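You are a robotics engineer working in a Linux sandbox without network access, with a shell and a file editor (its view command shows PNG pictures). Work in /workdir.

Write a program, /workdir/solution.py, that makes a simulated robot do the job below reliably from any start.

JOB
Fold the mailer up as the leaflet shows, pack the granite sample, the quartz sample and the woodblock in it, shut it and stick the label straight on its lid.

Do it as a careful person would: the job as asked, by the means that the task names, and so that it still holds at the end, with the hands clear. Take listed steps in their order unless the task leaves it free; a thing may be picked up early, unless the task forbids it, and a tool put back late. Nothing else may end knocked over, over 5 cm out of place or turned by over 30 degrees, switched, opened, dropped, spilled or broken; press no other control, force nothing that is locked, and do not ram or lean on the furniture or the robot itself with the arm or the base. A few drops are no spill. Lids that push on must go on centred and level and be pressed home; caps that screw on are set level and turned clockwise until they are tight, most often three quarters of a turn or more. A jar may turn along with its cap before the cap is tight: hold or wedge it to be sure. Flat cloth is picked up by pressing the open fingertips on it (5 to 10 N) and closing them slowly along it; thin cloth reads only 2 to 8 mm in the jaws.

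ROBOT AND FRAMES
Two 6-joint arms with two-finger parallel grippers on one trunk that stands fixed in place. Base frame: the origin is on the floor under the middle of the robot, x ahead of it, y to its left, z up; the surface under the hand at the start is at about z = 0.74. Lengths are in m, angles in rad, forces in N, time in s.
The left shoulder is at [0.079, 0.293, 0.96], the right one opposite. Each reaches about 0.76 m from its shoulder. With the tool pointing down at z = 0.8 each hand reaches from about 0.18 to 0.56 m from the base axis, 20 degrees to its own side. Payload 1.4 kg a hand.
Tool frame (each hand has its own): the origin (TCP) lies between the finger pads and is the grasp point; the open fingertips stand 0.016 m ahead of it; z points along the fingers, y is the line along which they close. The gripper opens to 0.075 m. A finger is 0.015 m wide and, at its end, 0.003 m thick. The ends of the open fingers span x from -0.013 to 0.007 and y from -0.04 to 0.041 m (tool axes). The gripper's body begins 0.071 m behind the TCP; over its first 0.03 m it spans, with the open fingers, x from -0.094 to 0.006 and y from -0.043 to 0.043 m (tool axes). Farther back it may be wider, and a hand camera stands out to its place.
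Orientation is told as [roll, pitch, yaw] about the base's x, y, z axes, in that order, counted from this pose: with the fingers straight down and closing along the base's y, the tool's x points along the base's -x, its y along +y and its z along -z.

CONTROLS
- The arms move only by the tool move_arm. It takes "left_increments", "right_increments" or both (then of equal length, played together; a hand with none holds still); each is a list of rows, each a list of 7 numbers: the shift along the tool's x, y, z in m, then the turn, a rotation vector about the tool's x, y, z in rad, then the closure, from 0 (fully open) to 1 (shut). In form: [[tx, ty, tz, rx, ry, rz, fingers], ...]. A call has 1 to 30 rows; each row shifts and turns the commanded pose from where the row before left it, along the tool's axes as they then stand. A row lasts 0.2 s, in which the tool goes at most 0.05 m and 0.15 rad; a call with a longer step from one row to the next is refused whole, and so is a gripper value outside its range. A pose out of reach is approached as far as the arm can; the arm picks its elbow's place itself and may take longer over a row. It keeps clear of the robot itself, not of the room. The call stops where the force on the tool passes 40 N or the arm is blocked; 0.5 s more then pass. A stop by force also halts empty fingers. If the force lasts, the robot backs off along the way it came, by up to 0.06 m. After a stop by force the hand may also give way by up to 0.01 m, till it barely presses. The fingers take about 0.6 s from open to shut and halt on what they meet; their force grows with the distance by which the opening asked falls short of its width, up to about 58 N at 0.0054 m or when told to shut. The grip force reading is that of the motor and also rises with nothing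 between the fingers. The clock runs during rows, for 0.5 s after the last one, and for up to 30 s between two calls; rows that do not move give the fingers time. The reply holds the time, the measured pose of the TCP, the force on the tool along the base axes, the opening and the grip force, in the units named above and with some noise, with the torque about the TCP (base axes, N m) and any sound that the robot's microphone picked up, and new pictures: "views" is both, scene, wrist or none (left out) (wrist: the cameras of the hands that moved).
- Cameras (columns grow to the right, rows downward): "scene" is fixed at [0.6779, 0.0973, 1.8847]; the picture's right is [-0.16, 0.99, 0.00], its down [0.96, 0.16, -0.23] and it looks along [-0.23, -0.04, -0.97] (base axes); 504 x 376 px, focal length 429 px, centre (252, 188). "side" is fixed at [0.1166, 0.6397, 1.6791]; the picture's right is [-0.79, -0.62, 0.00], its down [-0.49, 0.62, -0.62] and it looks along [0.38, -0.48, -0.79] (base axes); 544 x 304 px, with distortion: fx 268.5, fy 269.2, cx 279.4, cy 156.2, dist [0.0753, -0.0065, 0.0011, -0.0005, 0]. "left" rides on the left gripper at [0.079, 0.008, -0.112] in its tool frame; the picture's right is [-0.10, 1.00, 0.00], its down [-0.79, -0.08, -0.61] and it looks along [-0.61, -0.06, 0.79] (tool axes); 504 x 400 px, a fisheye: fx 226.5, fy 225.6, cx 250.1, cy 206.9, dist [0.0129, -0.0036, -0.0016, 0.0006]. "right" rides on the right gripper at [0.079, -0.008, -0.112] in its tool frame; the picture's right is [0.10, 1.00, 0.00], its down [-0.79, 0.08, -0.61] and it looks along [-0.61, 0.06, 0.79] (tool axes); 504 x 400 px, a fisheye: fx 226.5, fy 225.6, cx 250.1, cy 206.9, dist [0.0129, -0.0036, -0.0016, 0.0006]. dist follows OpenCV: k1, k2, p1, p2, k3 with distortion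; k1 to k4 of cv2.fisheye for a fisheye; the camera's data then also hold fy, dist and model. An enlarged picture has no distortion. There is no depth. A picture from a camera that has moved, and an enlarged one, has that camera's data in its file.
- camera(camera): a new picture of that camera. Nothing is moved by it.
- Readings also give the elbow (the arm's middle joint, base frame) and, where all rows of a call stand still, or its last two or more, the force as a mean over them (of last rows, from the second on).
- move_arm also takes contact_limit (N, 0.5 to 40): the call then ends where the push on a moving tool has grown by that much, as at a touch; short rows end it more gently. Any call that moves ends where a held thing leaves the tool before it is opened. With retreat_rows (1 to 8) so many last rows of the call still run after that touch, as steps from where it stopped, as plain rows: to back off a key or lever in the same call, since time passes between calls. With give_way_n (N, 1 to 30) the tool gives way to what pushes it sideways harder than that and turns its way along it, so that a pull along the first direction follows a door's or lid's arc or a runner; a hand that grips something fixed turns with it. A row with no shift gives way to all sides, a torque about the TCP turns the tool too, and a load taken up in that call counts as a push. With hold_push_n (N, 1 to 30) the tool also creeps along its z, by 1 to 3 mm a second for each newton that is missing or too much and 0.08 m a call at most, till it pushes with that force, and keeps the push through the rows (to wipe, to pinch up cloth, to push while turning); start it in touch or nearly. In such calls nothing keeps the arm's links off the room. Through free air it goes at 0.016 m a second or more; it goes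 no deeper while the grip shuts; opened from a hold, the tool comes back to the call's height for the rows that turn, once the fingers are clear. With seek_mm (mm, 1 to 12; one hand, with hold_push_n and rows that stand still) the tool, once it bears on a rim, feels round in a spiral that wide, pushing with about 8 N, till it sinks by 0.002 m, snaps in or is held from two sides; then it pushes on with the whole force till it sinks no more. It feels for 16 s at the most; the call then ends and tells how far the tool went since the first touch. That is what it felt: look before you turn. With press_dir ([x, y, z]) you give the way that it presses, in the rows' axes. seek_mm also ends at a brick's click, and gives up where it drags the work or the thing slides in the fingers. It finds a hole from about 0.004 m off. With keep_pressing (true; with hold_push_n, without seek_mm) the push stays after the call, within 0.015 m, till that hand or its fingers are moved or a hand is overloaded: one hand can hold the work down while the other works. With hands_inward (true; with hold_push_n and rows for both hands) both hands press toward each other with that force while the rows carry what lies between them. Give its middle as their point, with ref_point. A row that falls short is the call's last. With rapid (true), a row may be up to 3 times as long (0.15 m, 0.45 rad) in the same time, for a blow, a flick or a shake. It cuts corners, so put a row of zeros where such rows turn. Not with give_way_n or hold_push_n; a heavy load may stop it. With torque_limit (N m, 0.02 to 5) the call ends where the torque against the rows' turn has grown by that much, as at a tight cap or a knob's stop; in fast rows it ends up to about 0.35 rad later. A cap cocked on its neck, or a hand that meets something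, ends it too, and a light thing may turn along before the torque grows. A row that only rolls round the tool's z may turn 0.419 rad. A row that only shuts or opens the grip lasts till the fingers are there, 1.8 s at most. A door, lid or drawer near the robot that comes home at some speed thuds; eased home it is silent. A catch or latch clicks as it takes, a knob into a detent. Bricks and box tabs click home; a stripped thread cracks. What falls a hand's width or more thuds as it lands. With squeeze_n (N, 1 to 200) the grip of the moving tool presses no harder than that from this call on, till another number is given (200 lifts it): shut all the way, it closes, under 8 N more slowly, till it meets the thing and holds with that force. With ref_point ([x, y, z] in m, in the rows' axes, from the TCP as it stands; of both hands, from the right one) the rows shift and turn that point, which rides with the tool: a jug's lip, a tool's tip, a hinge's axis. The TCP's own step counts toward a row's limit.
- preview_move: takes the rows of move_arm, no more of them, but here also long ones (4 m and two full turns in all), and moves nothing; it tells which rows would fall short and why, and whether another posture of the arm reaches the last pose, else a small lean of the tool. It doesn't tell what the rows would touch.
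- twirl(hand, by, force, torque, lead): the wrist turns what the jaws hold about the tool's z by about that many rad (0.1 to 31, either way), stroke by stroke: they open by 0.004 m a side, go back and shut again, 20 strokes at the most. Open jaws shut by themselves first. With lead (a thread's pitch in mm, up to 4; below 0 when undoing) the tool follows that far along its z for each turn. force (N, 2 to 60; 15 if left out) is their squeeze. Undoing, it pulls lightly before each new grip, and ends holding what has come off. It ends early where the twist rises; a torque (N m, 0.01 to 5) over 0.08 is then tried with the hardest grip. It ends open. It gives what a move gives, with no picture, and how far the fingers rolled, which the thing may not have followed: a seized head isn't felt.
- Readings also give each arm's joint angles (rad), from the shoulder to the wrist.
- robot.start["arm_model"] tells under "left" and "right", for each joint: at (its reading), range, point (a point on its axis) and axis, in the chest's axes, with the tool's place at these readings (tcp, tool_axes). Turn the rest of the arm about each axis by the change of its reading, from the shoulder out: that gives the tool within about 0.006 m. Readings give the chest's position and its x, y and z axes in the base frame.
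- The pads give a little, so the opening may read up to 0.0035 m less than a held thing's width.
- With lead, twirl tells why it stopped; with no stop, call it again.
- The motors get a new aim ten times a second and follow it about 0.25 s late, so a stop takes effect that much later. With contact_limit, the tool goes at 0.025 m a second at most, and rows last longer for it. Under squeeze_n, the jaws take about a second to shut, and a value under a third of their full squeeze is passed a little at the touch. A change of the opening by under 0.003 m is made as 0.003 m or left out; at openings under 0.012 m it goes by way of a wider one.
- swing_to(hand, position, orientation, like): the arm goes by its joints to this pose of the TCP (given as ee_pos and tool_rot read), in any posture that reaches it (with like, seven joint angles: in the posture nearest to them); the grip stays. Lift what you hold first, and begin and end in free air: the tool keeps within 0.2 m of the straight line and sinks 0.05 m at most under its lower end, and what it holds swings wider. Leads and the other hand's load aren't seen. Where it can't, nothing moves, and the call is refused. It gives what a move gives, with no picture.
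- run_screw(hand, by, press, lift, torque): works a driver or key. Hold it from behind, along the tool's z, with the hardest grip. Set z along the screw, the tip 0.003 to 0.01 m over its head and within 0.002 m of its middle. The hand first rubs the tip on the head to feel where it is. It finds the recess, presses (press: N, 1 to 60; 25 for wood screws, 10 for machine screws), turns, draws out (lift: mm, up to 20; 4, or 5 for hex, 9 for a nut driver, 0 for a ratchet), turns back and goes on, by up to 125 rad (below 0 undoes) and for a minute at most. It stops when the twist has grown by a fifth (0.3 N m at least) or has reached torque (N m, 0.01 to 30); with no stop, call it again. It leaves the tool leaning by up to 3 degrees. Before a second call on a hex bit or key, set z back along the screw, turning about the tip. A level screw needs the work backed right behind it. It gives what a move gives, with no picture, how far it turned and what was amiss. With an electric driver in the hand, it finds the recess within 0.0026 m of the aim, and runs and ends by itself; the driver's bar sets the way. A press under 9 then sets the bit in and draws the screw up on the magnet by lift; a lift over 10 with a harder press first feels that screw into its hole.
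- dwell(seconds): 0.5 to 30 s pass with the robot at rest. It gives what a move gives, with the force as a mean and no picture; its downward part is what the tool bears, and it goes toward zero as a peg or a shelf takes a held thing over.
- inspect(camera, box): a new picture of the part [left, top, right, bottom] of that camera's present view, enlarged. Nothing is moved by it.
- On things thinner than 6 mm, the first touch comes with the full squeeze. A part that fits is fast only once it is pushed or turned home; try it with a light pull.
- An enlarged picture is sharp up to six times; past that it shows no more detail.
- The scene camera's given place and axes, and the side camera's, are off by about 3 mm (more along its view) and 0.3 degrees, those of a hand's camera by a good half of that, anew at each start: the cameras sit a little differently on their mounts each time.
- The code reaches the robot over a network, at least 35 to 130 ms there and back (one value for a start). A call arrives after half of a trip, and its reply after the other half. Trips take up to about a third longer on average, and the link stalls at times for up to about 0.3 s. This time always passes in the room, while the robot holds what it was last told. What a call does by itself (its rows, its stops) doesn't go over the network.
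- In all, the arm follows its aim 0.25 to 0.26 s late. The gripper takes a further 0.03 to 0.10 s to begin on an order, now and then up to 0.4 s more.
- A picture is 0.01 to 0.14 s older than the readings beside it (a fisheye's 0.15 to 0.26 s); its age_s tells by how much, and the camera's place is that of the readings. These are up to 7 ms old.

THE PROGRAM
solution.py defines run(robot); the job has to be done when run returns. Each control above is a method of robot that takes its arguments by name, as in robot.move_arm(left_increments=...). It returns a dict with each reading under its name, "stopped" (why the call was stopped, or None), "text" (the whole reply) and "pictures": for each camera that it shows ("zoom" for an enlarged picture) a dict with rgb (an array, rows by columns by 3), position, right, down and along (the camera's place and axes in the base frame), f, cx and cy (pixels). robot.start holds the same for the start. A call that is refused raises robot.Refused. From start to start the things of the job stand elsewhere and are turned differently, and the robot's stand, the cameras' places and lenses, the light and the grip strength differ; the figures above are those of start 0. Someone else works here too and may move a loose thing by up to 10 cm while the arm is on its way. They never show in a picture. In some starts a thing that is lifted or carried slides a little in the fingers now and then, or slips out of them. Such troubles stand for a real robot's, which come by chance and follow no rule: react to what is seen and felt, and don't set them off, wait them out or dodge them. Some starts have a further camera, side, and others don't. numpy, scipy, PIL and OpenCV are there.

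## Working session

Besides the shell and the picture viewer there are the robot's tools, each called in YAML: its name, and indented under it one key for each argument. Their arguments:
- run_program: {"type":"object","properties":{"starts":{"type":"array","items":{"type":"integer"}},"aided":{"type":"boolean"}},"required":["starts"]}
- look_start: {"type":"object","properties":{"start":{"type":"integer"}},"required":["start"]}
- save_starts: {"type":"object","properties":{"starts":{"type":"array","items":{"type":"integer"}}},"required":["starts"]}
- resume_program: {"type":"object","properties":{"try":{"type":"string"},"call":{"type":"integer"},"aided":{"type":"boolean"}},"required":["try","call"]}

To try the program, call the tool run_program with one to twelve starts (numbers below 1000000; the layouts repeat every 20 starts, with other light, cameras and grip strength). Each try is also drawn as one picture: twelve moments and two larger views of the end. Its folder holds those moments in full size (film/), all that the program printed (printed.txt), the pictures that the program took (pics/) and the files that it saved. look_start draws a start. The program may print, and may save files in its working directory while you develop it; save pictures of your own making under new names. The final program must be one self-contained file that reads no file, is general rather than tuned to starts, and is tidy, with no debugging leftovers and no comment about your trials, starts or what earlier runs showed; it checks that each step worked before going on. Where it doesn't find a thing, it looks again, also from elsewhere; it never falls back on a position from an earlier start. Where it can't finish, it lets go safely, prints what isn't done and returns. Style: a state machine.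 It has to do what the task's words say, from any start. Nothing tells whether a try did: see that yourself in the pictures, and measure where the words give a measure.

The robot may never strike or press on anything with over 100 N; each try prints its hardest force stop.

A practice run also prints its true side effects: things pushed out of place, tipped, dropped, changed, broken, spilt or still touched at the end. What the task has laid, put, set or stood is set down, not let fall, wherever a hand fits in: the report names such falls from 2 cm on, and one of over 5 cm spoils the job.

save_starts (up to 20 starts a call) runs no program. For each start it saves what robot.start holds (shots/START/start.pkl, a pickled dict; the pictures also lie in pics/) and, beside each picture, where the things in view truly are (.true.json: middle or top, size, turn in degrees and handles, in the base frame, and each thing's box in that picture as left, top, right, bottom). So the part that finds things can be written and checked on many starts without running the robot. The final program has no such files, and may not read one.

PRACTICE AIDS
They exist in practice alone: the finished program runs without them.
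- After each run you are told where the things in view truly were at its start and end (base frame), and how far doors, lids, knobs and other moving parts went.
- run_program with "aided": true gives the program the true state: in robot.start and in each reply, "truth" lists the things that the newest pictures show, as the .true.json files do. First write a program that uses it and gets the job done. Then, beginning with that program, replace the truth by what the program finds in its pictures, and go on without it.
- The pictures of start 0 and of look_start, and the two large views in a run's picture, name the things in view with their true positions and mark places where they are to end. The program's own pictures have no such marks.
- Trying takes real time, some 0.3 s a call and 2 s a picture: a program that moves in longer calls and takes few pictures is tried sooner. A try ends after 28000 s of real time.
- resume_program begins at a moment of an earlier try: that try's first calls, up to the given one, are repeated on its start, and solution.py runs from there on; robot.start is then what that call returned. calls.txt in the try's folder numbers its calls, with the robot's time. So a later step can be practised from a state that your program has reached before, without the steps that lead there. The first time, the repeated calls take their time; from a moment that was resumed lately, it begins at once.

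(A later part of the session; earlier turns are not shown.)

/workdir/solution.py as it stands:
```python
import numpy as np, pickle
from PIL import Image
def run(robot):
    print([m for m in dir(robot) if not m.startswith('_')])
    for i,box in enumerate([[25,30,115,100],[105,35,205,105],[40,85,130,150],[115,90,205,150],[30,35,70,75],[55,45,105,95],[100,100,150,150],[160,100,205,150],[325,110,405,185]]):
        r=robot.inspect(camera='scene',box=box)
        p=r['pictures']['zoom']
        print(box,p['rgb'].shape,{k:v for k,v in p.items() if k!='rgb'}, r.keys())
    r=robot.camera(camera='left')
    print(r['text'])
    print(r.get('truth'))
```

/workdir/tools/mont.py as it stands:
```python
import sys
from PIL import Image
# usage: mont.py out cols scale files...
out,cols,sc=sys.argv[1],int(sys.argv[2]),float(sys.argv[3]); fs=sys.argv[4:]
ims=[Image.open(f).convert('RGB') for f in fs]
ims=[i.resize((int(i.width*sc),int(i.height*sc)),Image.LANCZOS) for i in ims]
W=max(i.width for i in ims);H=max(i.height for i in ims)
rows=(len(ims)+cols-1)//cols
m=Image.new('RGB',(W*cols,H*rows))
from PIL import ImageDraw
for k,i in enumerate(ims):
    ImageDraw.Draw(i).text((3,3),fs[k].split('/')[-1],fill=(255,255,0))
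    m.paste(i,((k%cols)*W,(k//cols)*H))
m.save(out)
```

View /workdir/view/a.png

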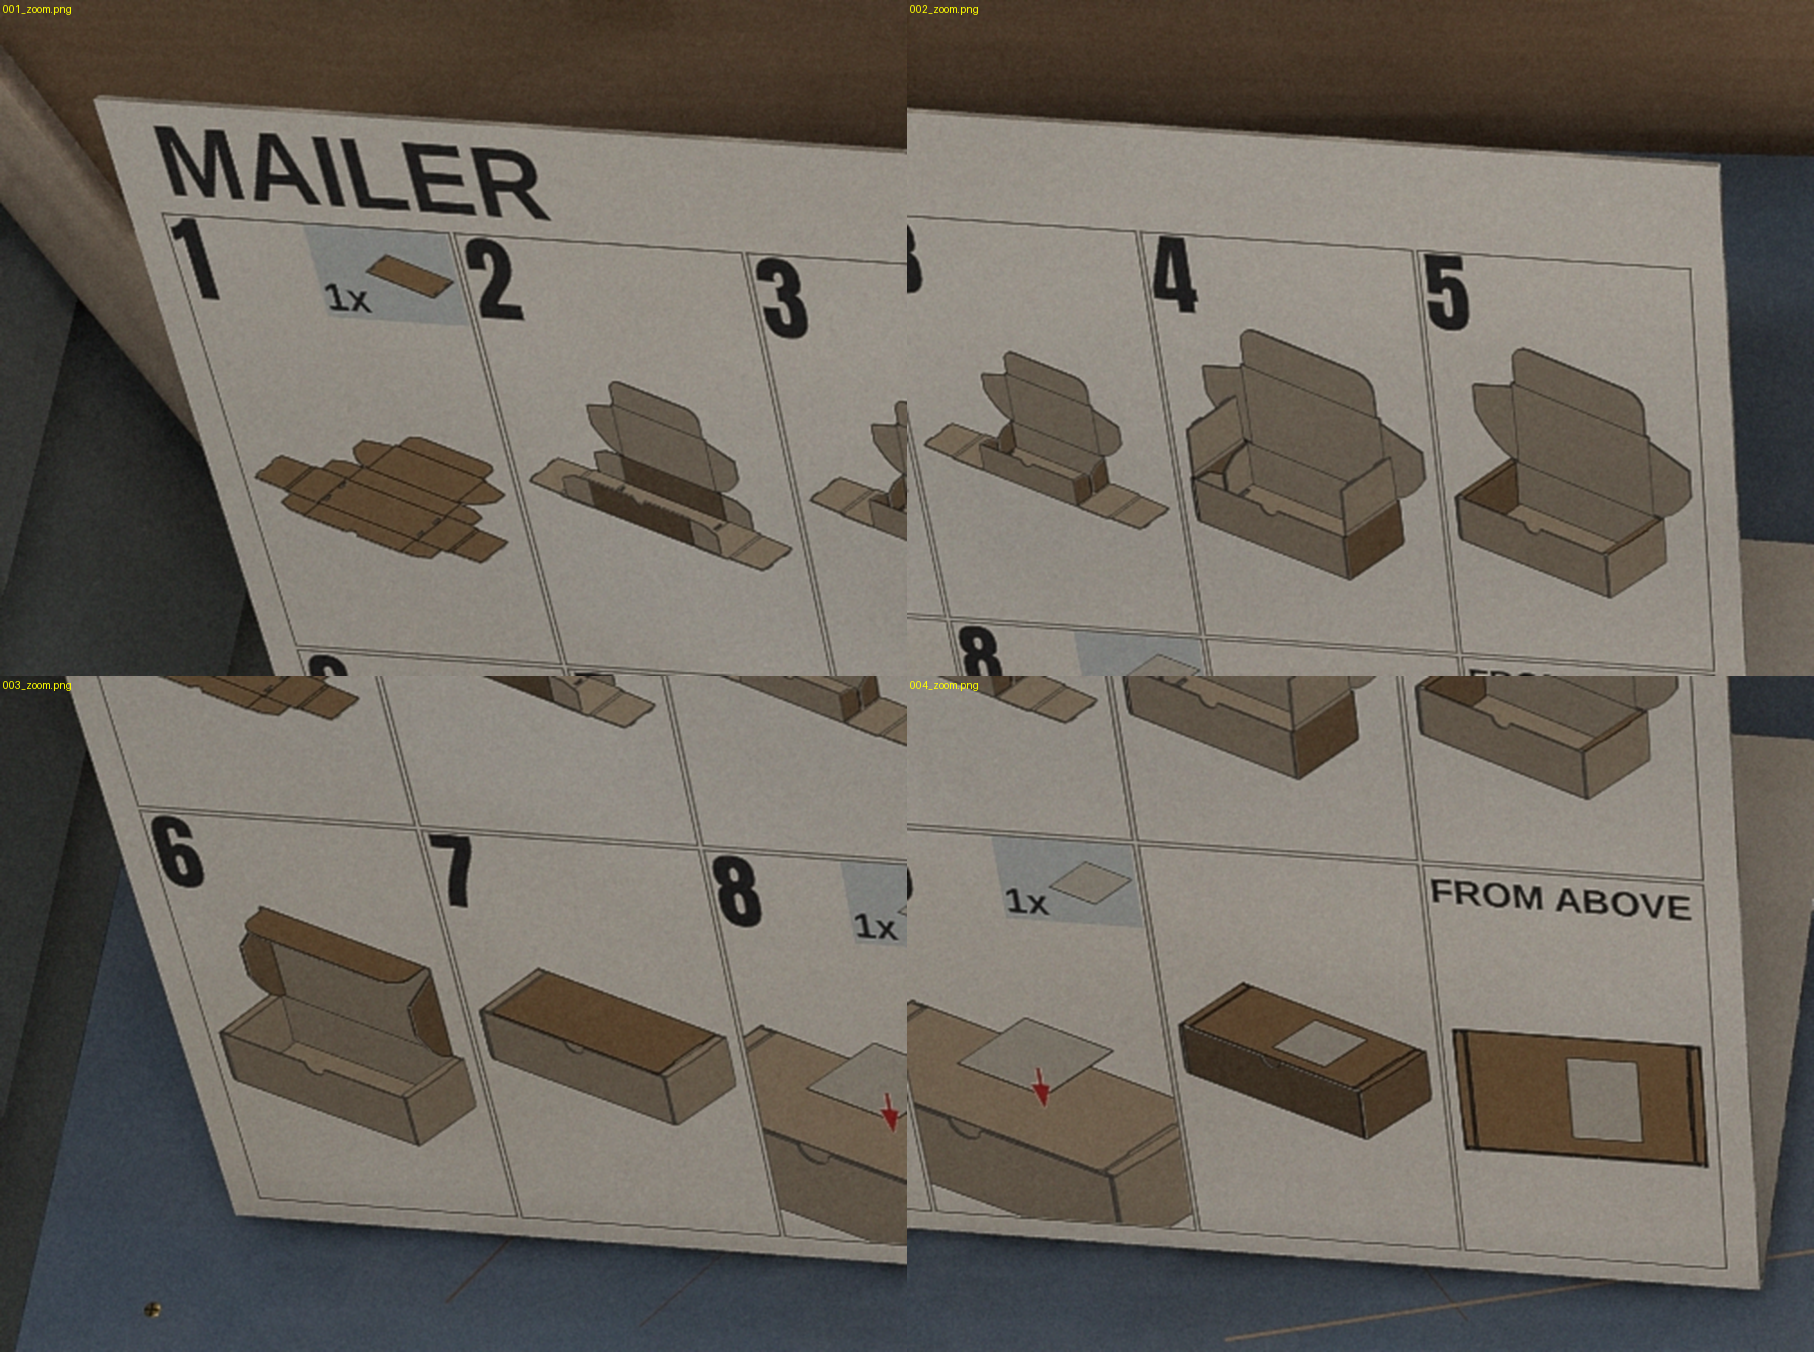

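View /workdir/view/b.png

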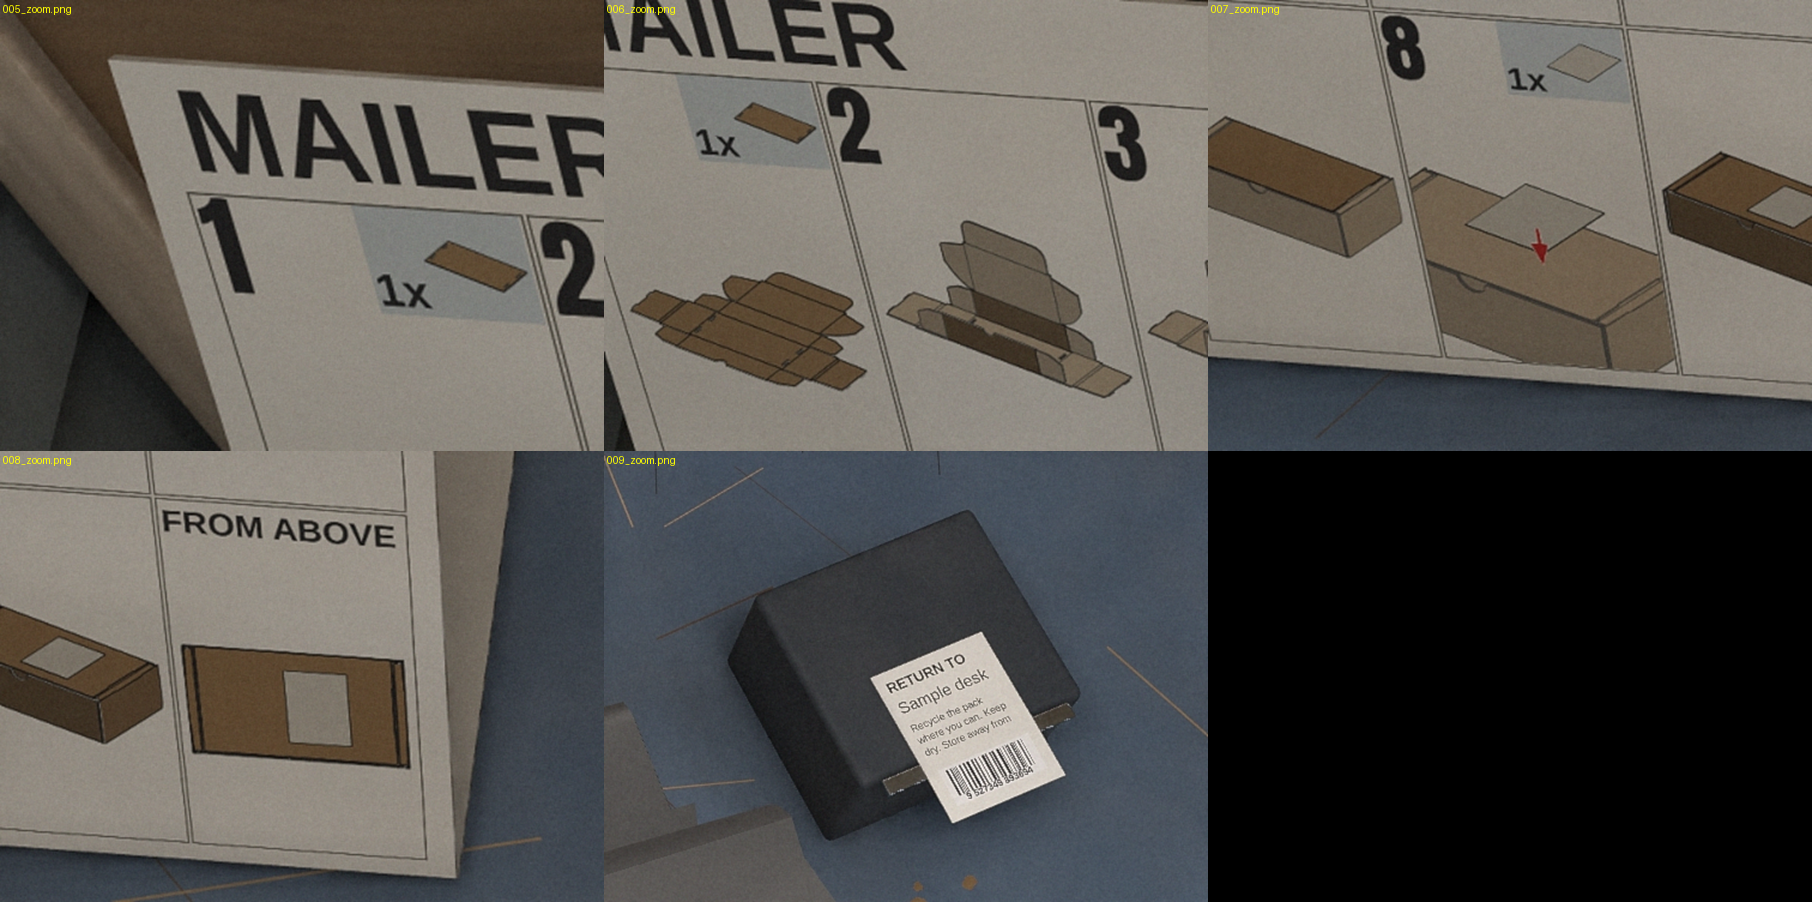

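```bash
cd /workdir; cat > tools/geo.py <<'EOF'
import json,glob,numpy as np,collections
acc=collections.defaultdict(list)
for i in range(20):
    th={}
    for f in glob.glob(f'shots/{i}/pics/*.true.json'):
        for e in json.load(open(f))['things']: th[e['name']]=e
    m=th['mailer']; c=np.array(m['centre'][:2])
    # refine yaw by axes
    y=np.radians(m['yaw']); R=np.array([[np.cos(y),np.sin(y)],[-np.sin(y),np.cos(y)]])
    for n,e in th.items():
        if 'pivot' in e:
            r=list(R@(np.array(e['pivot'][:2])-c))+list(R@(np.array(e['centre'][:2])-c))
            r+=list(R@(np.array(e['handles'][0][:2])-c)) if 'handles' in e else [0,0]
            acc[n].append(r)
    if 'label feeder' in th: print(i,th['label feeder'],th['label'])
    print(i,[n for n in th if 'mailer' not in n])
for n,v in sorted(acc.items()):
    print(n,len(v),np.round(np.mean(v,0)*1000,1),np.round(np.std(v,0).max()*1000,1))
EOF
python3 tools/geo.py; python3 - <<'EOF'
import pickle,numpy as np
np.set_printoptions(precision=4,suppress=True,linewidth=200)
from scipy.spatial.transform import Rotation as Ro
for i in [0,1,5]:
  s=pickle.load(open(f'/workdir/shots/{i}/start.pkl','rb'))
  for h in ['left','right']:
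    m=s['arm_model'][h]
    q0=np.array([0,0,0,np.pi/2,0,np.pi/2,0])
    P=np.array(m['point']);A=np.array(m['axis']);tcp=np.array(m['tcp']);T=np.array(m['tool_axes'])
    for j in range(7):
        if j==2: continue
        R=Ro.from_rotvec(A[j]/np.linalg.norm(A[j])*(q0[j]-m['at'][j])).as_matrix()
        P[j+1:]=(P[j+1:]-P[j])@R.T+P[j];A[j+1:]=A[j+1:]@R.T;tcp=R@(tcp-P[j])+P[j];T=T@R.T
    if i<2: print(i,h);print(np.c_[P,A]);print(tcp,T.ravel())
EOF
```

```text
0 ['granite sample', 'quartz sample', 'woodblock', 'label']
1 ['granite sample', 'quartz sample', 'woodblock', 'label']
2 ['granite sample', 'quartz sample', 'woodblock', 'label']
3 {'name': 'label feeder', 'centre': [0.61, -0.385, 0.777], 'size': [0.12, 0.118, 0.075], 'yaw': -88.0, 'tilt': 0, 'foot_top_z': [0.74, 0.815], 'box': [1, 248, 47, 298]} {'name': 'label', 'centre': [0.567, -0.387, 0.815], 'size': [0.06, 0.08, 0.0], 'yaw': -88.0, 'tilt': 0, 'foot_top_z': [0.815, 0.816], 'box': [1, 259, 20, 280]}
3 ['granite sample', 'quartz sample', 'woodblock', 'label', 'label feeder']
4 ['granite sample', 'quartz sample', 'woodblock', 'label']
5 ['granite sample', 'quartz sample', 'woodblock', 'label']
6 ['granite sample', 'quartz sample', 'woodblock', 'label']
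7 ['granite sample', 'quartz sample', 'woodblock', 'label']
8 ['granite sample', 'quartz sample', 'woodblock', 'label']
9 ['granite sample', 'quartz sample', 'woodblock', 'label']
10 ['granite sample', 'quartz sample', 'woodblock', 'label']
11 ['granite sample', 'quartz sample', 'woodblock', 'label']
12 ['granite sample', 'quartz sample', 'woodblock', 'label']
13 ['granite sample', 'quartz sample', 'woodblock', 'label']
14 ['granite sample', 'quartz sample', 'woodblock', 'label']
15 ['granite sample', 'quartz sample', 'woodblock', 'label']
16 ['granite sample', 'quartz sample', 'woodblock', 'label']
17 ['granite sample', 'quartz sample', 'woodblock', 'label']
18 ['granite sample', 'quartz sample', 'woodblock', 'label']
19 ['granite sample', 'quartz sample', 'woodblock', 'label']
mailer back wall 16 [-0.  59.   0.1 90.6  0.   0. ] 0.5
mailer front wall 16 [ -0.2 -59.1  -0.1 -90.3   0.    0. ] 0.6
mailer left back ear 13 [ -99.8   91.2 -126.1   89.3 -146.7   85.6] 0.7
mailer left front ear 15 [-100.1  -91.2 -126.5  -89.2 -147.2  -84.9] 0.7
mailer left inner wall 12 [-1.733e+02  2.000e-01 -2.042e+02  2.000e-01 -2.276e+02  4.000e-01] 0.8
mailer left lid wing 7 [ -92.   178.1 -115.2  180.2 -138.   192.5] 0.9
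mailer left outer wall 15 [-1.033e+02  1.000e-01 -1.350e+02  1.000e-01  0.000e+00  0.000e+00] 0.7
mailer left wall top 12 [-166.3    0.2 -169.8    0.2    0.     0. ] 0.8
mailer lid 11 [1.000e-01 1.220e+02 1.000e-01 1.796e+02 0.000e+00 0.000e+00] 0.8
mailer right back ear 9 [ 99.8  91.1 126.1  89.1 146.9  85.4] 0.7
mailer right front ear 13 [ 99.8 -91.3 125.9 -89.4 146.7 -85.6] 0.8
mailer right inner wall 11 [ 1.731e+02 -3.000e-01  2.042e+02 -2.000e-01  2.273e+02 -1.000e-01] 1.2
mailer right lid wing 10 [ 91.9 177.9 115.5 180.4 137.9 192.4] 1.1
mailer right outer wall 16 [ 1.033e+02 -1.000e-01  1.350e+02 -2.000e-01  0.000e+00  0.000e+00] 0.6
mailer right wall top 15 [166.2  -0.3 169.9  -0.4   0.    0. ] 0.8
mailer tuck flap 8 [ 1.000e-01  2.364e+02 -0.000e+00  2.648e+02  1.000e-01  2.848e+02] 1.5
0 left
[[ 0.06    0.3    -0.0409  0.      0.     -1.    ]
 [ 0.08    0.2999  0.      0.      1.      0.    ]
 [ 0.08    0.2999  0.      0.      0.      0.    ]
 [ 0.08    0.3     0.264   0.      1.      0.    ]
 [ 0.325   0.3     0.324   0.      1.      0.    ]
 [ 0.3991  0.3     0.3635 -0.0001  0.      1.    ]
 [ 0.4343  0.2999  0.324  -1.      0.0001 -0.0001]]
[0.5654 0.3    0.28  ] [ 0.0001  0.     -1.      0.0001  1.     -0.      1.     -0.0001  0.0001]
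0 right
[[ 0.06   -0.3    -0.0409  0.      0.      1.    ]
 [ 0.08   -0.3    -0.     -0.      1.      0.    ]
 [ 0.08   -0.3    -0.      0.      0.      0.    ]
 [ 0.0801 -0.3     0.264  -0.      1.      0.    ]
 [ 0.325  -0.3     0.324  -0.      1.      0.    ]
 [ 0.399  -0.3     0.3634 -0.0001 -0.     -1.    ]
 [ 0.4343 -0.3     0.324   1.      0.0001 -0.0001]]
[ 0.5654 -0.2999  0.2799] [-0.0001 -0.0001 -1.     -0.      1.     -0.      1.      0.0001 -0.0001]
1 left
[[ 0.06    0.3    -0.0409  0.      0.     -1.    ]
 [ 0.08    0.3     0.     -0.0001  1.      0.    ]
 [ 0.08    0.3     0.      0.      0.      0.    ]
 [ 0.08    0.2999  0.264  -0.0001  1.      0.    ]
 [ 0.325   0.3     0.324  -0.0001  1.      0.    ]
 [ 0.399   0.3     0.3635 -0.0001  0.      1.    ]
 [ 0.4342  0.3     0.3239 -1.     -0.0002 -0.0001]]
[0.5653 0.3001 0.2799] [ 0.0001 -0.     -1.     -0.0001  1.      0.      1.      0.0002  0.0001]
1 right
[[ 0.06   -0.3    -0.0409  0.      0.      1.    ]
 [ 0.08   -0.3     0.     -0.0001  1.      0.    ]
 [ 0.08   -0.3     0.      0.      0.      0.    ]
 [ 0.08   -0.3     0.264  -0.0001  1.     -0.    ]
 [ 0.3249 -0.2999  0.324  -0.0001  1.     -0.    ]
 [ 0.399  -0.2999  0.3636  0.     -0.     -1.    ]
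 [ 0.4342 -0.2999  0.3241  1.      0.0001 -0.    ]]
[ 0.5653 -0.3     0.2801] [-0.     -0.     -1.     -0.0002  1.     -0.0001  1.      0.0001 -0.    ]
```

```bash
cd /workdir; mkdir -p src exp; cat > src/kin.py <<'EOF'
import math
import numpy as np
from scipy.spatial.transform import Rotation

DOWN = np.diag([-1.0, 1.0, -1.0])
EX, EY, EZ = np.eye(3)
SIDE = {"left": 1.0, "right": -1.0}
Q_LOW = np.array([-2.58309, -1.53589, 0.03491, -1.53589, 0.03491, -2.05949])
Q_HIGH = np.array([3.01942, 2.05949, 3.05433, 1.53589, 3.10669, 2.05949])
Q_ZERO = np.array([0, 0, math.pi / 2, 0, math.pi / 2, 0])


def unit(v):
    v = np.asarray(v, float)
    return v / np.linalg.norm(v)


def rot(axis, angle):
    x, y, z = axis
    c, s = math.cos(angle), math.sin(angle)
    k = 1 - c
    return np.array([[c + x * x * k, x * y * k - z * s, x * z * k + y * s],
                     [x * y * k + z * s, c + y * y * k, y * z * k - x * s],
                     [x * z * k - y * s, y * z * k + x * s, c + z * z * k]])


def rotvec(R):
    return Rotation.from_matrix(R).as_rotvec()


def from_rotvec(v):
    a = np.linalg.norm(v)
    return rot(v / a, a) if a > 1e-12 else np.eye(3)


def from_rpy(rpy):
    return Rotation.from_euler("xyz", rpy).as_matrix() @ DOWN


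def to_rpy(R):
    return Rotation.from_matrix(R @ DOWN).as_euler("xyz")


def chain(hand, q):
    """Joint points, joint axes and the tool's pose (base frame) for six joint angles."""
    s = SIDE[hand]
    points = np.array([[0.06, 0, 0], [0.08, 0, 0], [0.08, 0, 0.264], [0.325, 0, 0.324],
                       [0.399, 0, 0.324], [0.4343, 0, 0.324], [0.5654, 0, 0.28]])
    axes = np.array([[0, 0, -s], [0, 1, 0], [0, 1, 0], [0, 1, 0], [0, 0, s], [-s, 0, 0]], float)
    R, p = np.eye(3), np.array([0.06, 0.3 * s, 0.96])
    P, A = [], []
    for j in range(6):
        P.append(p)
        A.append(R @ axes[j])
        R = R @ rot(axes[j], q[j] - Q_ZERO[j])
        p = p + R @ (points[j + 1] - points[j])
    return np.array(P), np.array(A), p, R @ np.array([[0, 0, 1.0], [0, 1, 0], [-1, 0, 0]])


def solve_arm(hand, p, R):
    """The elbow-up joint angles for a tool pose, or None where the wrist is out of reach."""
    s = SIDE[hand]
    z = R[:, 2]
    w = p - 0.044 * R[:, 0] - 0.1664 * z - np.array([0.06, 0.3 * s, 0.96])
    turn = math.atan2(w[1], w[0])
    B = rot(EZ, -turn)
    w, z, y = B @ w, B @ z, B @ R[:, 1]
    pitch = math.atan2(-z[2], z[0])
    if pitch < -math.pi / 2:
        pitch += 2 * math.pi
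    swing = math.asin(max(-1.0, min(1.0, z[1])))
    y = (rot(EY, pitch) @ rot(EZ, swing)).T @ y
    roll = math.atan2(y[2], y[1])
    x, h = w[0] - 0.02 - 0.074 * math.cos(pitch), w[2] + 0.074 * math.sin(pitch)
    upper, fore, d = 0.264, math.hypot(0.245, 0.06), math.hypot(x, h)
    c = (d * d - upper * upper - fore * fore) / (2 * upper * fore)
    if abs(c) > 1:
        return None
    bend = math.acos(c)
    q2 = math.atan2(x, h) - math.atan2(fore * math.sin(bend), upper + fore * c)
    q3 = bend + math.atan2(0.06, 0.245)
    q4 = pitch - q2 - (q3 - math.pi / 2)
    return np.array([-s * turn, q2, q3, q4, math.pi / 2 + s * swing, -s * roll])


def margin(hand, p, R):
    """How far (rad) the nearest joint stays from its stop at this pose; below 0 it is out of reach."""
    q = solve_arm(hand, p, R)
    if q is None:
        return -9.0
    return float(min((q - Q_LOW).min(), (Q_HIGH - q).min(), q[2] - 0.3))
EOF
python3 - <<'EOF'
import sys,pickle;sys.path.insert(0,'/workdir/src')
from kin import *
np.set_printoptions(precision=4,suppress=True)
for i in [0,1,7]:
  s=pickle.load(open(f'/workdir/shots/{i}/start.pkl','rb'))
  for h in SIDE:
    q=np.delete(s[h+'_joint angles'],2);P,A,p,R=chain(h,q)
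    print(p-s[h+'_ee_pos'],to_rpy(R)-s[h+'_tool_rot'],solve_arm(h,p,R)-q)
rng=np.random.default_rng(0);bad=0
for k in range(1000):
    q=rng.uniform([-1,-.5,.4,-1.5,.1,-2],[1,1,2,1.5,3,2]);h=['left','right'][k%2];P,A,p,R=chain(h,q);q2=solve_arm(h,p,R)
    if q2 is None or np.abs(q2-q).max()>1e-3: bad+=1
print(bad)
EOF
cat > exp/e1.py <<'EOF'
def pose(r,h): return np.array(r[h+'_ee_pos']), from_rpy(r[h+'_tool_rot'])
def run(robot):
    np.set_printoptions(precision=4,suppress=True,linewidth=200)
    r=robot.start
    def show(tag,r,h='left'): print(tag,r['t'],r[h+'_ee_pos'],r[h+'_tool_rot'],r[h+'_wrist_force'],r[h+'_width'],r['stopped'])
    show('s',r)
    for k in range(3):
        r=robot.move_arm(left_increments=[[0,0,0,0,0,0,0]]);show('zero',r)
    print(r['text'])
    r=robot.move_arm(left_increments=[[0,0,0.025,0,0,0,0]]*2);show('down50',r)
    for k in range(2):
        r=robot.move_arm(left_increments=[[0,0,0,0,0,0,0]]*3);show('zero',r)
    r=robot.move_arm(left_increments=[[-0.025,0,0,0,0,0,0]]*4);show('fwd100',r)
    r=robot.move_arm(left_increments=[[0,0,0,0,0,0,0]]*3);show('zero',r)
    for k in range(6):
        r=robot.move_arm(left_increments=[[0,0,-0.002,0,0,0,0]]);show('up2',r)
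    for k in range(6):
        r=robot.move_arm(left_increments=[[0,0.002,0,0,0,0,0]]);show('left2',r)
    for k in range(6):
        r=robot.move_arm(left_increments=[[0,-0.002,0,0,0,0,0]]);show('right2',r)
    for k in range(6):
        r=robot.move_arm(left_increments=[[0.002,0,0,0,0,0,0]]);show('back2',r)
    r=robot.swing_to(hand='right',position=[0.25,-0.5,1.0],orientation=[0,0,0]);show('sw',r,'right');print(r['text'])
    import json
    log=[]
    for k,(roll,g) in enumerate([(0,0),(0,1),(90,0),(90,1),(-90,1)]):
        R=rot(EX,math.radians(roll))@np.array([[0,0,1.0],[0,1,0],[-1,0,0]])
        R=rot(EZ,-0.6)@R
        p=np.array([0.55,0.0,1.15])
        print(solve_arm('left',p,R))
        r=robot.swing_to(hand='left',position=list(p),orientation=list(to_rpy(R)));show('sw',r)
        r=robot.move_arm(left_increments=[[0,0,0,0,0,0,g]]*4);show('g',r)
        c=robot.start['pictures']['scene'];d=p-0.07*R[:,2]-c['position']
        u=c['cx']+c['f']*(d@c['right'])/(d@c['along']);v=c['cy']+c['f']*(d@c['down'])/(d@c['along'])
        z=robot.inspect(camera='scene',box=[int(u-80),int(v-60),int(u+80),int(v+60)])
        log.append({k:r[k] for k in ['left_ee_pos','left_tool_rot','left_width']})
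    json.dump(log,open('log.json','w'))
    for k in range(40): print('.'*70)
EOF
cat src/kin.py exp/e1.py > solution.py
```

```text
[ 0.0002 -0.0002  0.0001] [-0.     -0.0002  0.    ] [ 0.  0.  0. -0.  0. -0.]
[ 0.0001 -0.0002 -0.0001] [-0.0013 -0.0009 -0.002 ] [ 0. -0.  0.  0.  0.  0.]
[-0.0003 -0.0002 -0.0002] [-0.      0.0012 -0.001 ] [ 0. -0.  0. -0.  0.  0.]
[ 0.     -0.0004 -0.0005] [-0.0007  0.0009 -0.002 ] [ 0.  0. -0.  0.  0.  0.]
[-0.     -0.     -0.0002] [-0.      0.0005 -0.    ] [-0. -0.  0. -0.  0. -0.]
[-0.0001  0.      0.0002] [ 0.0008 -0.0014  0.001 ] [-0. -0.  0. -0.  0.  0.]
121
```

run_program:
  starts: [2]

```text
start 2: the program ran to its end; ended at 44 s after 48 calls; force stops 0; side effects: none; picture: runs/003_start2/film.png
truly, at the start (base frame, m): mailer middle [0.415, 0.061, 0.741], turned -70.0 degrees; granite sample middle [0.54, 0.474, 0.749], turned 45.0 degrees; mailer inside top [0.418, 0.063, 0.743], turned -70.0 degrees; quartz sample middle [0.612, 0.324, 0.749], turned 15.0 degrees; woodblock middle [0.342, -0.261, 0.749], turned -23.0 degrees; label middle [0.596, -0.253, 0.815], turned -88.0 degrees; mailer right front ear middle [0.373, -0.088, 0.741], turned to -0.0 degrees (shut 90.0, open 0.0); mailer front wall middle [0.33, 0.031, 0.741], turned to 0.0 degrees (shut 90.0, open 0.0); mailer right outer wall middle [0.46, -0.066, 0.741], turned to -0.0 degrees (shut 90.0, open 0.0); mailer right wall top middle [0.472, -0.099, 0.741], turned to 0.0 degrees (shut 90.0, open 0.0); mailer right inner wall middle [0.484, -0.131, 0.741], turned to 0.0 degrees (shut 90.0, open 0.0); mailer right back ear middle [0.541, -0.027, 0.741], turned to 0.0 degrees (shut 90.0, open 0.0); mailer left front ear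 middle [0.288, 0.15, 0.741], turned to -0.0 degrees (shut 90.0, open 0.0); mailer back wall middle [0.5, 0.092, 0.741], turned to -0.0 degrees (shut 90.0, open 0.0); mailer left inner wall middle [0.345, 0.253, 0.741], turned to 0.0 degrees (shut 90.0, open 0.0); mailer left outer wall middle [0.369, 0.188, 0.741], turned to -0.0 degrees (shut 90.0, open 0.0)
truly, at the end (base frame, m): mailer middle [0.415, 0.061, 0.741], turned -70.0 degrees; granite sample middle [0.54, 0.474, 0.749], turned 45.0 degrees; mailer inside top [0.418, 0.063, 0.743], turned -70.0 degrees; quartz sample middle [0.612, 0.324, 0.749], turned 15.0 degrees; woodblock middle [0.342, -0.261, 0.749], turned -23.0 degrees; label middle [0.596, -0.253, 0.815], turned -88.0 degrees; mailer right back ear middle [0.541, -0.027, 0.741], turned to 0.0 degrees (shut 90.0, open 0.0); mailer right lid wing middle [0.623, 0.014, 0.741], turned to 0.0 degrees (shut 90.0, open 0.0); mailer back wall middle [0.5, 0.092, 0.741], turned to -0.0 degrees (shut 90.0, open 0.0); mailer right outer wall middle [0.46, -0.066, 0.741], turned to -0.0 degrees (shut 90.0, open 0.0); mailer right wall top middle [0.472, -0.099, 0.741], turned to 0.0 degrees (shut 90.0, open 0.0); mailer lid middle [0.583, 0.122, 0.741], turned to -0.0 degrees (shut 90.0, open 0.0); mailer right inner wall middle [0.484, -0.131, 0.741], turned to 0.0 degrees (shut 90.0, open 0.0)
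truly, parts that move: mailer right front ear turns from 90 (shut) to 0 (open) degrees: -0 at the start, -0 to -0 on the way, -0 at the end; mailer front wall turns from 90 (shut) to 0 (open) degrees: 0 at the start, 0 to 0 on the way, 0 at the end; mailer right outer wall turns from 90 (shut) to 0 (open) degrees: -0 at the start, -0 to -0 on the way, -0 at the end; mailer right wall top turns from 90 (shut) to 0 (open) degrees: 0 at the start, 0 to 0 on the way, 0 at the end; mailer right inner wall turns from 90 (shut) to 0 (open) degrees: 0 at the start, 0 to 0 on the way, 0 at the end; mailer right back ear turns from 90 (shut) to 0 (open) degrees: 0 at the start, 0 to 0 on the way, 0 at the end; mailer left front ear turns from 90 (shut) to 0 (open) degrees: -0 at the start, -0 to -0 on the way, -0 at the end; mailer back wall turns from 90 (shut) to 0 (open) degrees: -0 at the start, -0 to -0 on the way, -0 at the end
..............
......................................................................
......................................................................
......................................................................
......................................................................
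......................................................................
......................................................................
......................................................................
......................................................................
......................................................................
......................................................................
......................................................................
......................................................................
......................................................................
......................................................................
......................................................................
......................................................................
......................................................................
......................................................................
......................................................................
......................................................................
......................................................................
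......................................................................
......................................................................
......................................................................
......................................................................
......................................................................
......................................................................
......................................................................
......................................................................
......................................................................
......................................................................
......................................................................
......................................................................
......................................................................
......................................................................
```

```bash
cd /workdir; grep -v '^\.\.\.' runs/003_start2/printed.txt; python3 tools/mont.py view/a.png 3 1.2 runs/003_start2/pics/*_zoom.png
```

```text
s 0.0 [0.2383, 0.4935, 0.9848] [0.012, 0.002, 0.002] [-1.0, -0.9, -0.5] 0.075 None
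zero 0.8 [0.2383, 0.4936, 0.9849] [0.012, 0.002, 0.002] [-0.5, 0.2, 0.8] 0.075 None
zero 1.6 [0.2383, 0.4936, 0.9849] [0.012, 0.002, 0.002] [0.7, -0.2, -0.3] 0.075 None
zero 2.4 [0.2383, 0.4936, 0.9849] [0.012, 0.002, 0.002] [0.3, 0.8, 0.5] 0.075 None
t: 2.4
left_ee_pos: [0.2383, 0.4936, 0.9849]
left_tool_rot: [0.012, 0.002, 0.002]
left_wrist_force: [0.3, 0.8, 0.5]
left_mean force: [0.18, 0.23, 0.3]
left_ft_torque: [0.01, 0.02, 0.0]
left_width: 0.075
left_finger_force: 0.0
left_joint angles: [-0.71, 0.08, 0.0, 1.723, 1.332, 1.583, -0.709]
left_elbow: [0.0911, 0.3271, 1.223]
right_ee_pos: [0.3174, -0.1013, 0.9547]
right_tool_rot: [-0.002, 0.003, 0.0]
right_wrist_force: [-0.3, 0.2, 0.4]
right_mean force: [0.22, 0.11, -0.02]
right_ft_torque: [-0.02, 0.02, 0.04]
right_width: 0.075
right_finger_force: 0.0
right_joint angles: [0.583, 0.347, 0.0, 1.515, 1.283, 1.571, 0.583]
right_elbow: [0.1519, -0.2391, 1.2079]
left joints allow a turn about the tool's z of: [1.396, -2.967]
chest position: [0.0, 0.0001, 0.96]
chest axes: [[1.0, 0.0, 0.0], [0.0, 1.0, 0.0], [0.0, 0.0, 1.0]]
down50 3.3 [0.239, 0.4943, 0.9368] [0.017, -0.002, 0.002] [-0.7, 0.1, 0.4] 0.075 None
zero 4.5 [0.2389, 0.4943, 0.9369] [0.017, -0.002, 0.002] [-0.5, 0.9, 0.7] 0.075 None
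zero 5.7 [0.2389, 0.4943, 0.9368] [0.017, -0.002, 0.002] [0.1, -0.3, 0.5] 0.075 None
fwd100 7.1 [0.3382, 0.4939, 0.935] [0.01, 0.0, 0.002] [-2.5, -1.5, -1.0] 0.075 None
zero 8.3 [0.3393, 0.4939, 0.935] [0.01, 0.0, 0.0] [0.1, -0.2, -0.3] 0.075 None
up2 9.1 [0.3389, 0.4936, 0.9366] [0.01, 0.002, 0.002] [-1.6, -0.3, -0.6] 0.075 None
up2 9.8 [0.3393, 0.4942, 0.9392] [0.01, 0.0, 0.002] [-0.8, 0.7, -0.6] 0.075 None
up2 10.6 [0.3383, 0.4936, 0.9396] [0.009, 0.004, 0.002] [1.2, -0.2, 0.6] 0.075 None
up2 11.4 [0.339, 0.4942, 0.9419] [0.01, 0.002, 0.002] [0.1, 0.8, -1.0] 0.075 None
up2 12.2 [0.3386, 0.4939, 0.943] [0.009, 0.004, 0.002] [0.1, 0.0, -0.4] 0.075 None
up2 13.0 [0.3389, 0.4936, 0.9456] [0.009, 0.006, 0.002] [-1.7, -0.7, -0.9] 0.075 None
left2 13.8 [0.3385, 0.4947, 0.9455] [0.009, 0.004, 0.002] [0.3, 0.1, -0.4] 0.075 None
left2 14.6 [0.3381, 0.4974, 0.9467] [0.01, 0.0, 0.002] [-1.6, -1.3, -0.9] 0.075 None
left2 15.3 [0.3379, 0.4999, 0.9476] [0.012, -0.002, 0.002] [-1.2, -1.6, -0.2] 0.075 None
left2 16.1 [0.3387, 0.5018, 0.9468] [0.012, 0.0, 0.002] [-0.3, 0.3, -0.2] 0.075 None
left2 16.9 [0.3385, 0.5041, 0.9473] [0.012, -0.002, 0.003] [0.6, 0.3, 0.6] 0.075 None
left2 17.7 [0.3381, 0.5056, 0.9471] [0.012, 0.0, 0.003] [-0.3, -0.6, -1.2] 0.075 None
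right2 18.5 [0.3389, 0.5048, 0.9468] [0.012, 0.0, 0.0] [-0.5, 0.2, -0.2] 0.075 None
right2 19.3 [0.3392, 0.504, 0.9471] [0.012, 0.0, 0.002] [-0.3, -0.1, 0.4] 0.075 None
right2 20.0 [0.338, 0.501, 0.9453] [0.009, 0.005, 0.002] [1.3, 1.6, -0.1] 0.075 None
right2 20.8 [0.338, 0.4995, 0.9449] [0.007, 0.005, 0.002] [1.6, 0.2, 0.8] 0.075 None
right2 21.6 [0.3385, 0.4978, 0.9457] [0.009, 0.005, 0.0] [0.2, 0.3, -0.6] 0.075 None
right2 22.4 [0.3377, 0.4955, 0.9452] [0.007, 0.005, 0.0] [1.1, 1.1, 0.0] 0.075 None
back2 23.2 [0.3367, 0.4952, 0.9451] [0.007, 0.005, 0.002] [0.7, 0.4, -0.1] 0.075 None
back2 24.0 [0.3343, 0.495, 0.9447] [0.007, 0.007, 0.004] [-0.6, -0.6, -0.1] 0.075 None
back2 24.8 [0.3333, 0.4945, 0.9457] [0.008, 0.005, 0.002] [0.6, 0.0, 1.5] 0.075 None
back2 25.5 [0.3314, 0.4944, 0.9452] [0.008, 0.005, 0.002] [0.1, 0.2, 0.2] 0.075 None
back2 26.3 [0.3282, 0.4941, 0.9452] [0.008, 0.005, 0.002] [0.7, 0.5, 0.3] 0.075 None
back2 27.1 [0.3266, 0.4939, 0.9451] [0.008, 0.005, 0.002] [1.6, 1.3, 0.3] 0.075 None
sw 28.8 [0.251, -0.5024, 0.9993] [-0.01, 0.005, 0.0] [-0.1, 0.2, 0.1] 0.075 None
t: 28.8
left_ee_pos: [0.3266, 0.4939, 0.9451]
left_tool_rot: [0.008, 0.005, 0.002]
left_wrist_force: [0.5, 1.0, 0.1]
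left_ft_torque: [-0.02, 0.0, -0.01]
left_width: 0.075
left_finger_force: 0.2
left_joint angles: [-0.553, 0.368, 0.0, 1.527, 1.248, 1.581, -0.552]
left_elbow: [0.1581, 0.36, 1.206]
right_ee_pos: [0.251, -0.5024, 0.9993]
right_tool_rot: [-0.01, 0.005, 0.0]
right_wrist_force: [-0.1, 0.2, 0.1]
right_ft_torque: [0.01, -0.01, -0.03]
right_width: 0.075
right_finger_force: 0.1
right_joint angles: [-0.705, 0.145, 0.0, 1.595, 1.4, 1.583, -0.705]
right_elbow: [0.1041, -0.3381, 1.2211]
chest position: [0.0, 0.0001, 0.96]
chest axes: [[1.0, -0.0001, 0.0], [0.0001, 1.0, 0.0], [0.0, 0.0, 1.0]]
[ 0.5288  0.2417  1.6579 -0.3288  1.4996 -0.    ]
sw 30.2 [0.5507, -0.0018, 1.1505] [2.646, -1.569, 3.037] [-0.2, 0.0, 0.4] 0.075 None
g 31.6 [0.5501, -0.0023, 1.1494] [1.627, -1.571, -2.228] [0.3, -0.5, -0.4] 0.075 None
[ 0.5288  0.2417  1.6579 -0.3288  1.4996 -0.    ]
sw 32.5 [0.5501, -0.0022, 1.1494] [1.599, -1.571, -2.201] [0.3, -0.5, -0.6] 0.075 None
g 34.3 [0.5508, -0.0007, 1.1486] [0.777, -1.569, -1.379] [1.1, -1.0, 0.3] 0.0 None
[ 0.6366  0.2678  1.8021 -0.4991  1.6074 -1.5708]
sw 35.7 [0.5498, 0.0007, 1.1532] [1.576, -0.002, -2.173] [1.4, -1.1, 0.6] 0.0 None
g 37.5 [0.55, 0.0007, 1.1509] [1.569, 0.0, -2.173] [-0.3, 0.4, 0.5] 0.075 None
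[ 0.6366  0.2678  1.8021 -0.4991  1.6074 -1.5708]
sw 38.3 [0.55, 0.0007, 1.1509] [1.569, 0.0, -2.173] [0.0, -0.2, -0.1] 0.075 None
g 40.3 [0.5499, 0.0004, 1.1507] [1.569, 0.0, -2.173] [-0.5, 0.7, 0.3] 0.0 None
[ 0.4225  0.2906  1.7725 -0.4923  1.3933  1.5708]
sw 42.3 [0.5487, -0.0001, 1.1506] [-1.569, 0.002, 0.969] [0.8, -0.6, -0.8] 0.0 None
g 43.7 [0.5488, -0.0002, 1.1505] [-1.569, 0.002, 0.971] [-1.0, -0.5, 0.0] 0.0 None
```

View /workdir/view/a.png

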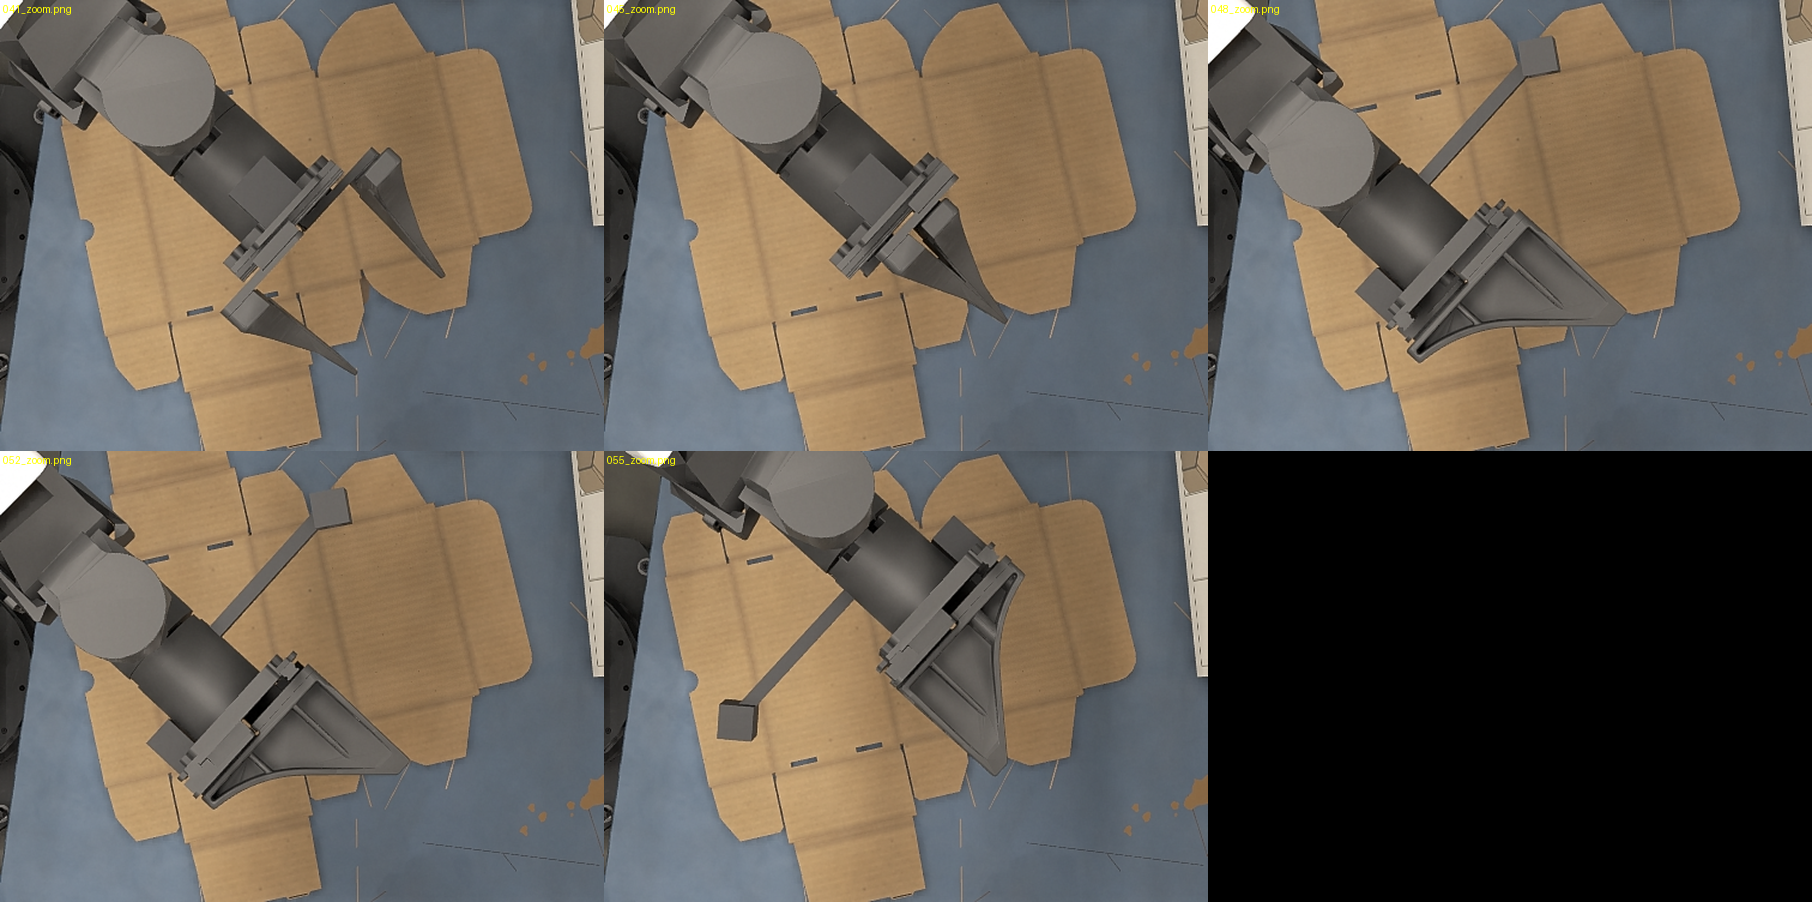

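```bash
cd /workdir; cat > src/cam.py <<'EOF'
import cv2


class Picture:
    """One camera picture with its projection."""

    def __init__(self, data):
        self.rgb = np.asarray(data["rgb"])
        self.position = np.array(data["position"], float)
        self.axes = np.array([data["right"], data["down"], data["along"]], float)
        self.f = np.array([data["f"], data.get("fy", data["f"])], float)
        self.centre = np.array([data["cx"], data["cy"]], float) - 0.5
        self.dist = np.array(data.get("dist", [0] * 5), float)
        self.model = data.get("model", "pinhole")

    def project(self, points):
        c = (np.asarray(points, float) - self.position) @ self.axes.T
        x, y, z = c[..., 0], c[..., 1], c[..., 2]
        k = self.dist
        if self.model == "fisheye":
            r = np.maximum(np.hypot(x, y), 1e-9)
            t = np.arctan2(r, z)
            t2 = t * t
            s = t * (1 + t2 * (k[0] + t2 * (k[1] + t2 * (k[2] + t2 * k[3])))) / r
            x, y = x * s, y * s
        else:
            z = np.maximum(z, 1e-3)
            x, y = x / z, y / z
            r2 = np.minimum(x * x + y * y, 4.0)
            s = 1 + r2 * (k[0] + r2 * (k[1] + r2 * k[4]))
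            x, y = (x * s + 2 * k[2] * x * y + k[3] * (r2 + 2 * x * x),
                    y * s + 2 * k[3] * x * y + k[2] * (r2 + 2 * y * y))
        return np.stack([x, y], -1) * self.f + self.centre

    def rays(self, pixels):
        n = (np.asarray(pixels, float).reshape(-1, 2) - self.centre) / self.f
        k = self.dist
        if self.model == "fisheye":
            d = np.maximum(np.hypot(n[:, 0], n[:, 1]), 1e-9)
            t = d.copy()
            for _ in range(8):
                t2 = t * t
                t = d / (1 + t2 * (k[0] + t2 * (k[1] + t2 * (k[2] + t2 * k[3]))))
            c = np.c_[n * (np.sin(t) / d)[:, None], np.cos(t)]
        else:
            n = cv2.undistortPoints(n[:, None], np.eye(3), k)[:, 0]
            c = np.c_[n, np.ones(len(n))]
        return c @ self.axes

    def on_level(self, pixels, z):
        r = self.rays(pixels)
        return self.position + r * ((z - self.position[2]) / r[:, 2])[:, None]

    def sample(self, points, image=None):
        uv = self.project(points).astype(np.float32)
        return cv2.remap(self.rgb if image is None else image, uv[..., 0], uv[..., 1], cv2.INTER_LINEAR)
EOF
cat > tools/common.py <<'EOF'
import sys,json,pickle,glob,os
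exec(open('/workdir/src/kin.py').read());exec(open('/workdir/src/cam.py').read())
from PIL import Image,ImageDraw
np.set_printoptions(precision=4,suppress=True,linewidth=200)
def load(f):
    f=f[:-4] if f.endswith('.png') else f
    d=json.load(open(f+'.json'));d['rgb']=np.array(Image.open(f+'.png').convert('RGB'));return Picture(d)
def plane(pic,o,a,b,ra,rb,res,grid=0.01):
    A,B=np.meshgrid(np.arange(ra[0],ra[1],res),np.arange(rb[1],rb[0],-res))
    im=Image.fromarray(pic.sample(o+A[...,None]*a+B[...,None]*b))
    if grid:
        d=ImageDraw.Draw(im,'RGBA')
        for k in range(int(np.ceil(ra[0]/grid)),int(ra[1]/grid)+1):
            x=(k*grid-ra[0])/res;d.line([x,0,x,im.height],fill=(0,255,255,160 if k%5==0 else 50))
            if k%2==0:d.text((x+1,0),str(round(k*grid*1000)),fill=(255,255,0))
        for k in range(int(np.ceil(rb[0]/grid)),int(rb[1]/grid)+1):
            y=(rb[1]-k*grid)/res;d.line([0,y,im.width,y],fill=(0,255,255,160 if k%5==0 else 50))
            if k%2==0:d.text((0,y),str(round(k*grid*1000)),fill=(255,255,0))
    return im
EOF
python3 - <<'EOF'
exec(open('/workdir/tools/common.py').read())
d='/workdir/runs/003_start2/'
log=json.load(open(d+'log.json'));fs=sorted(glob.glob(d+'pics/*zoom.png'))
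ims=[]
for k in [0,1,3]:
    p=np.array(log[k]['left_ee_pos']);R=from_rpy(log[k]['left_tool_rot'])
    if k<2: ims.append(plane(load(fs[k]),p-0.02*R[:,0],R[:,1],-R[:,2],(-0.08,0.08),(-0.03,0.24),0.0003))
    else: ims.append(plane(load(fs[k]),p,R[:,0],-R[:,2],(-0.12,0.11),(-0.03,0.24),0.0003))
m=Image.new('RGB',(sum(i.width for i in ims),ims[0].height));x=0
for i in ims: m.paste(i,(x,0));x+=i.width
m.save('/workdir/view/a.png')
EOF
```

```text
(no output)
```

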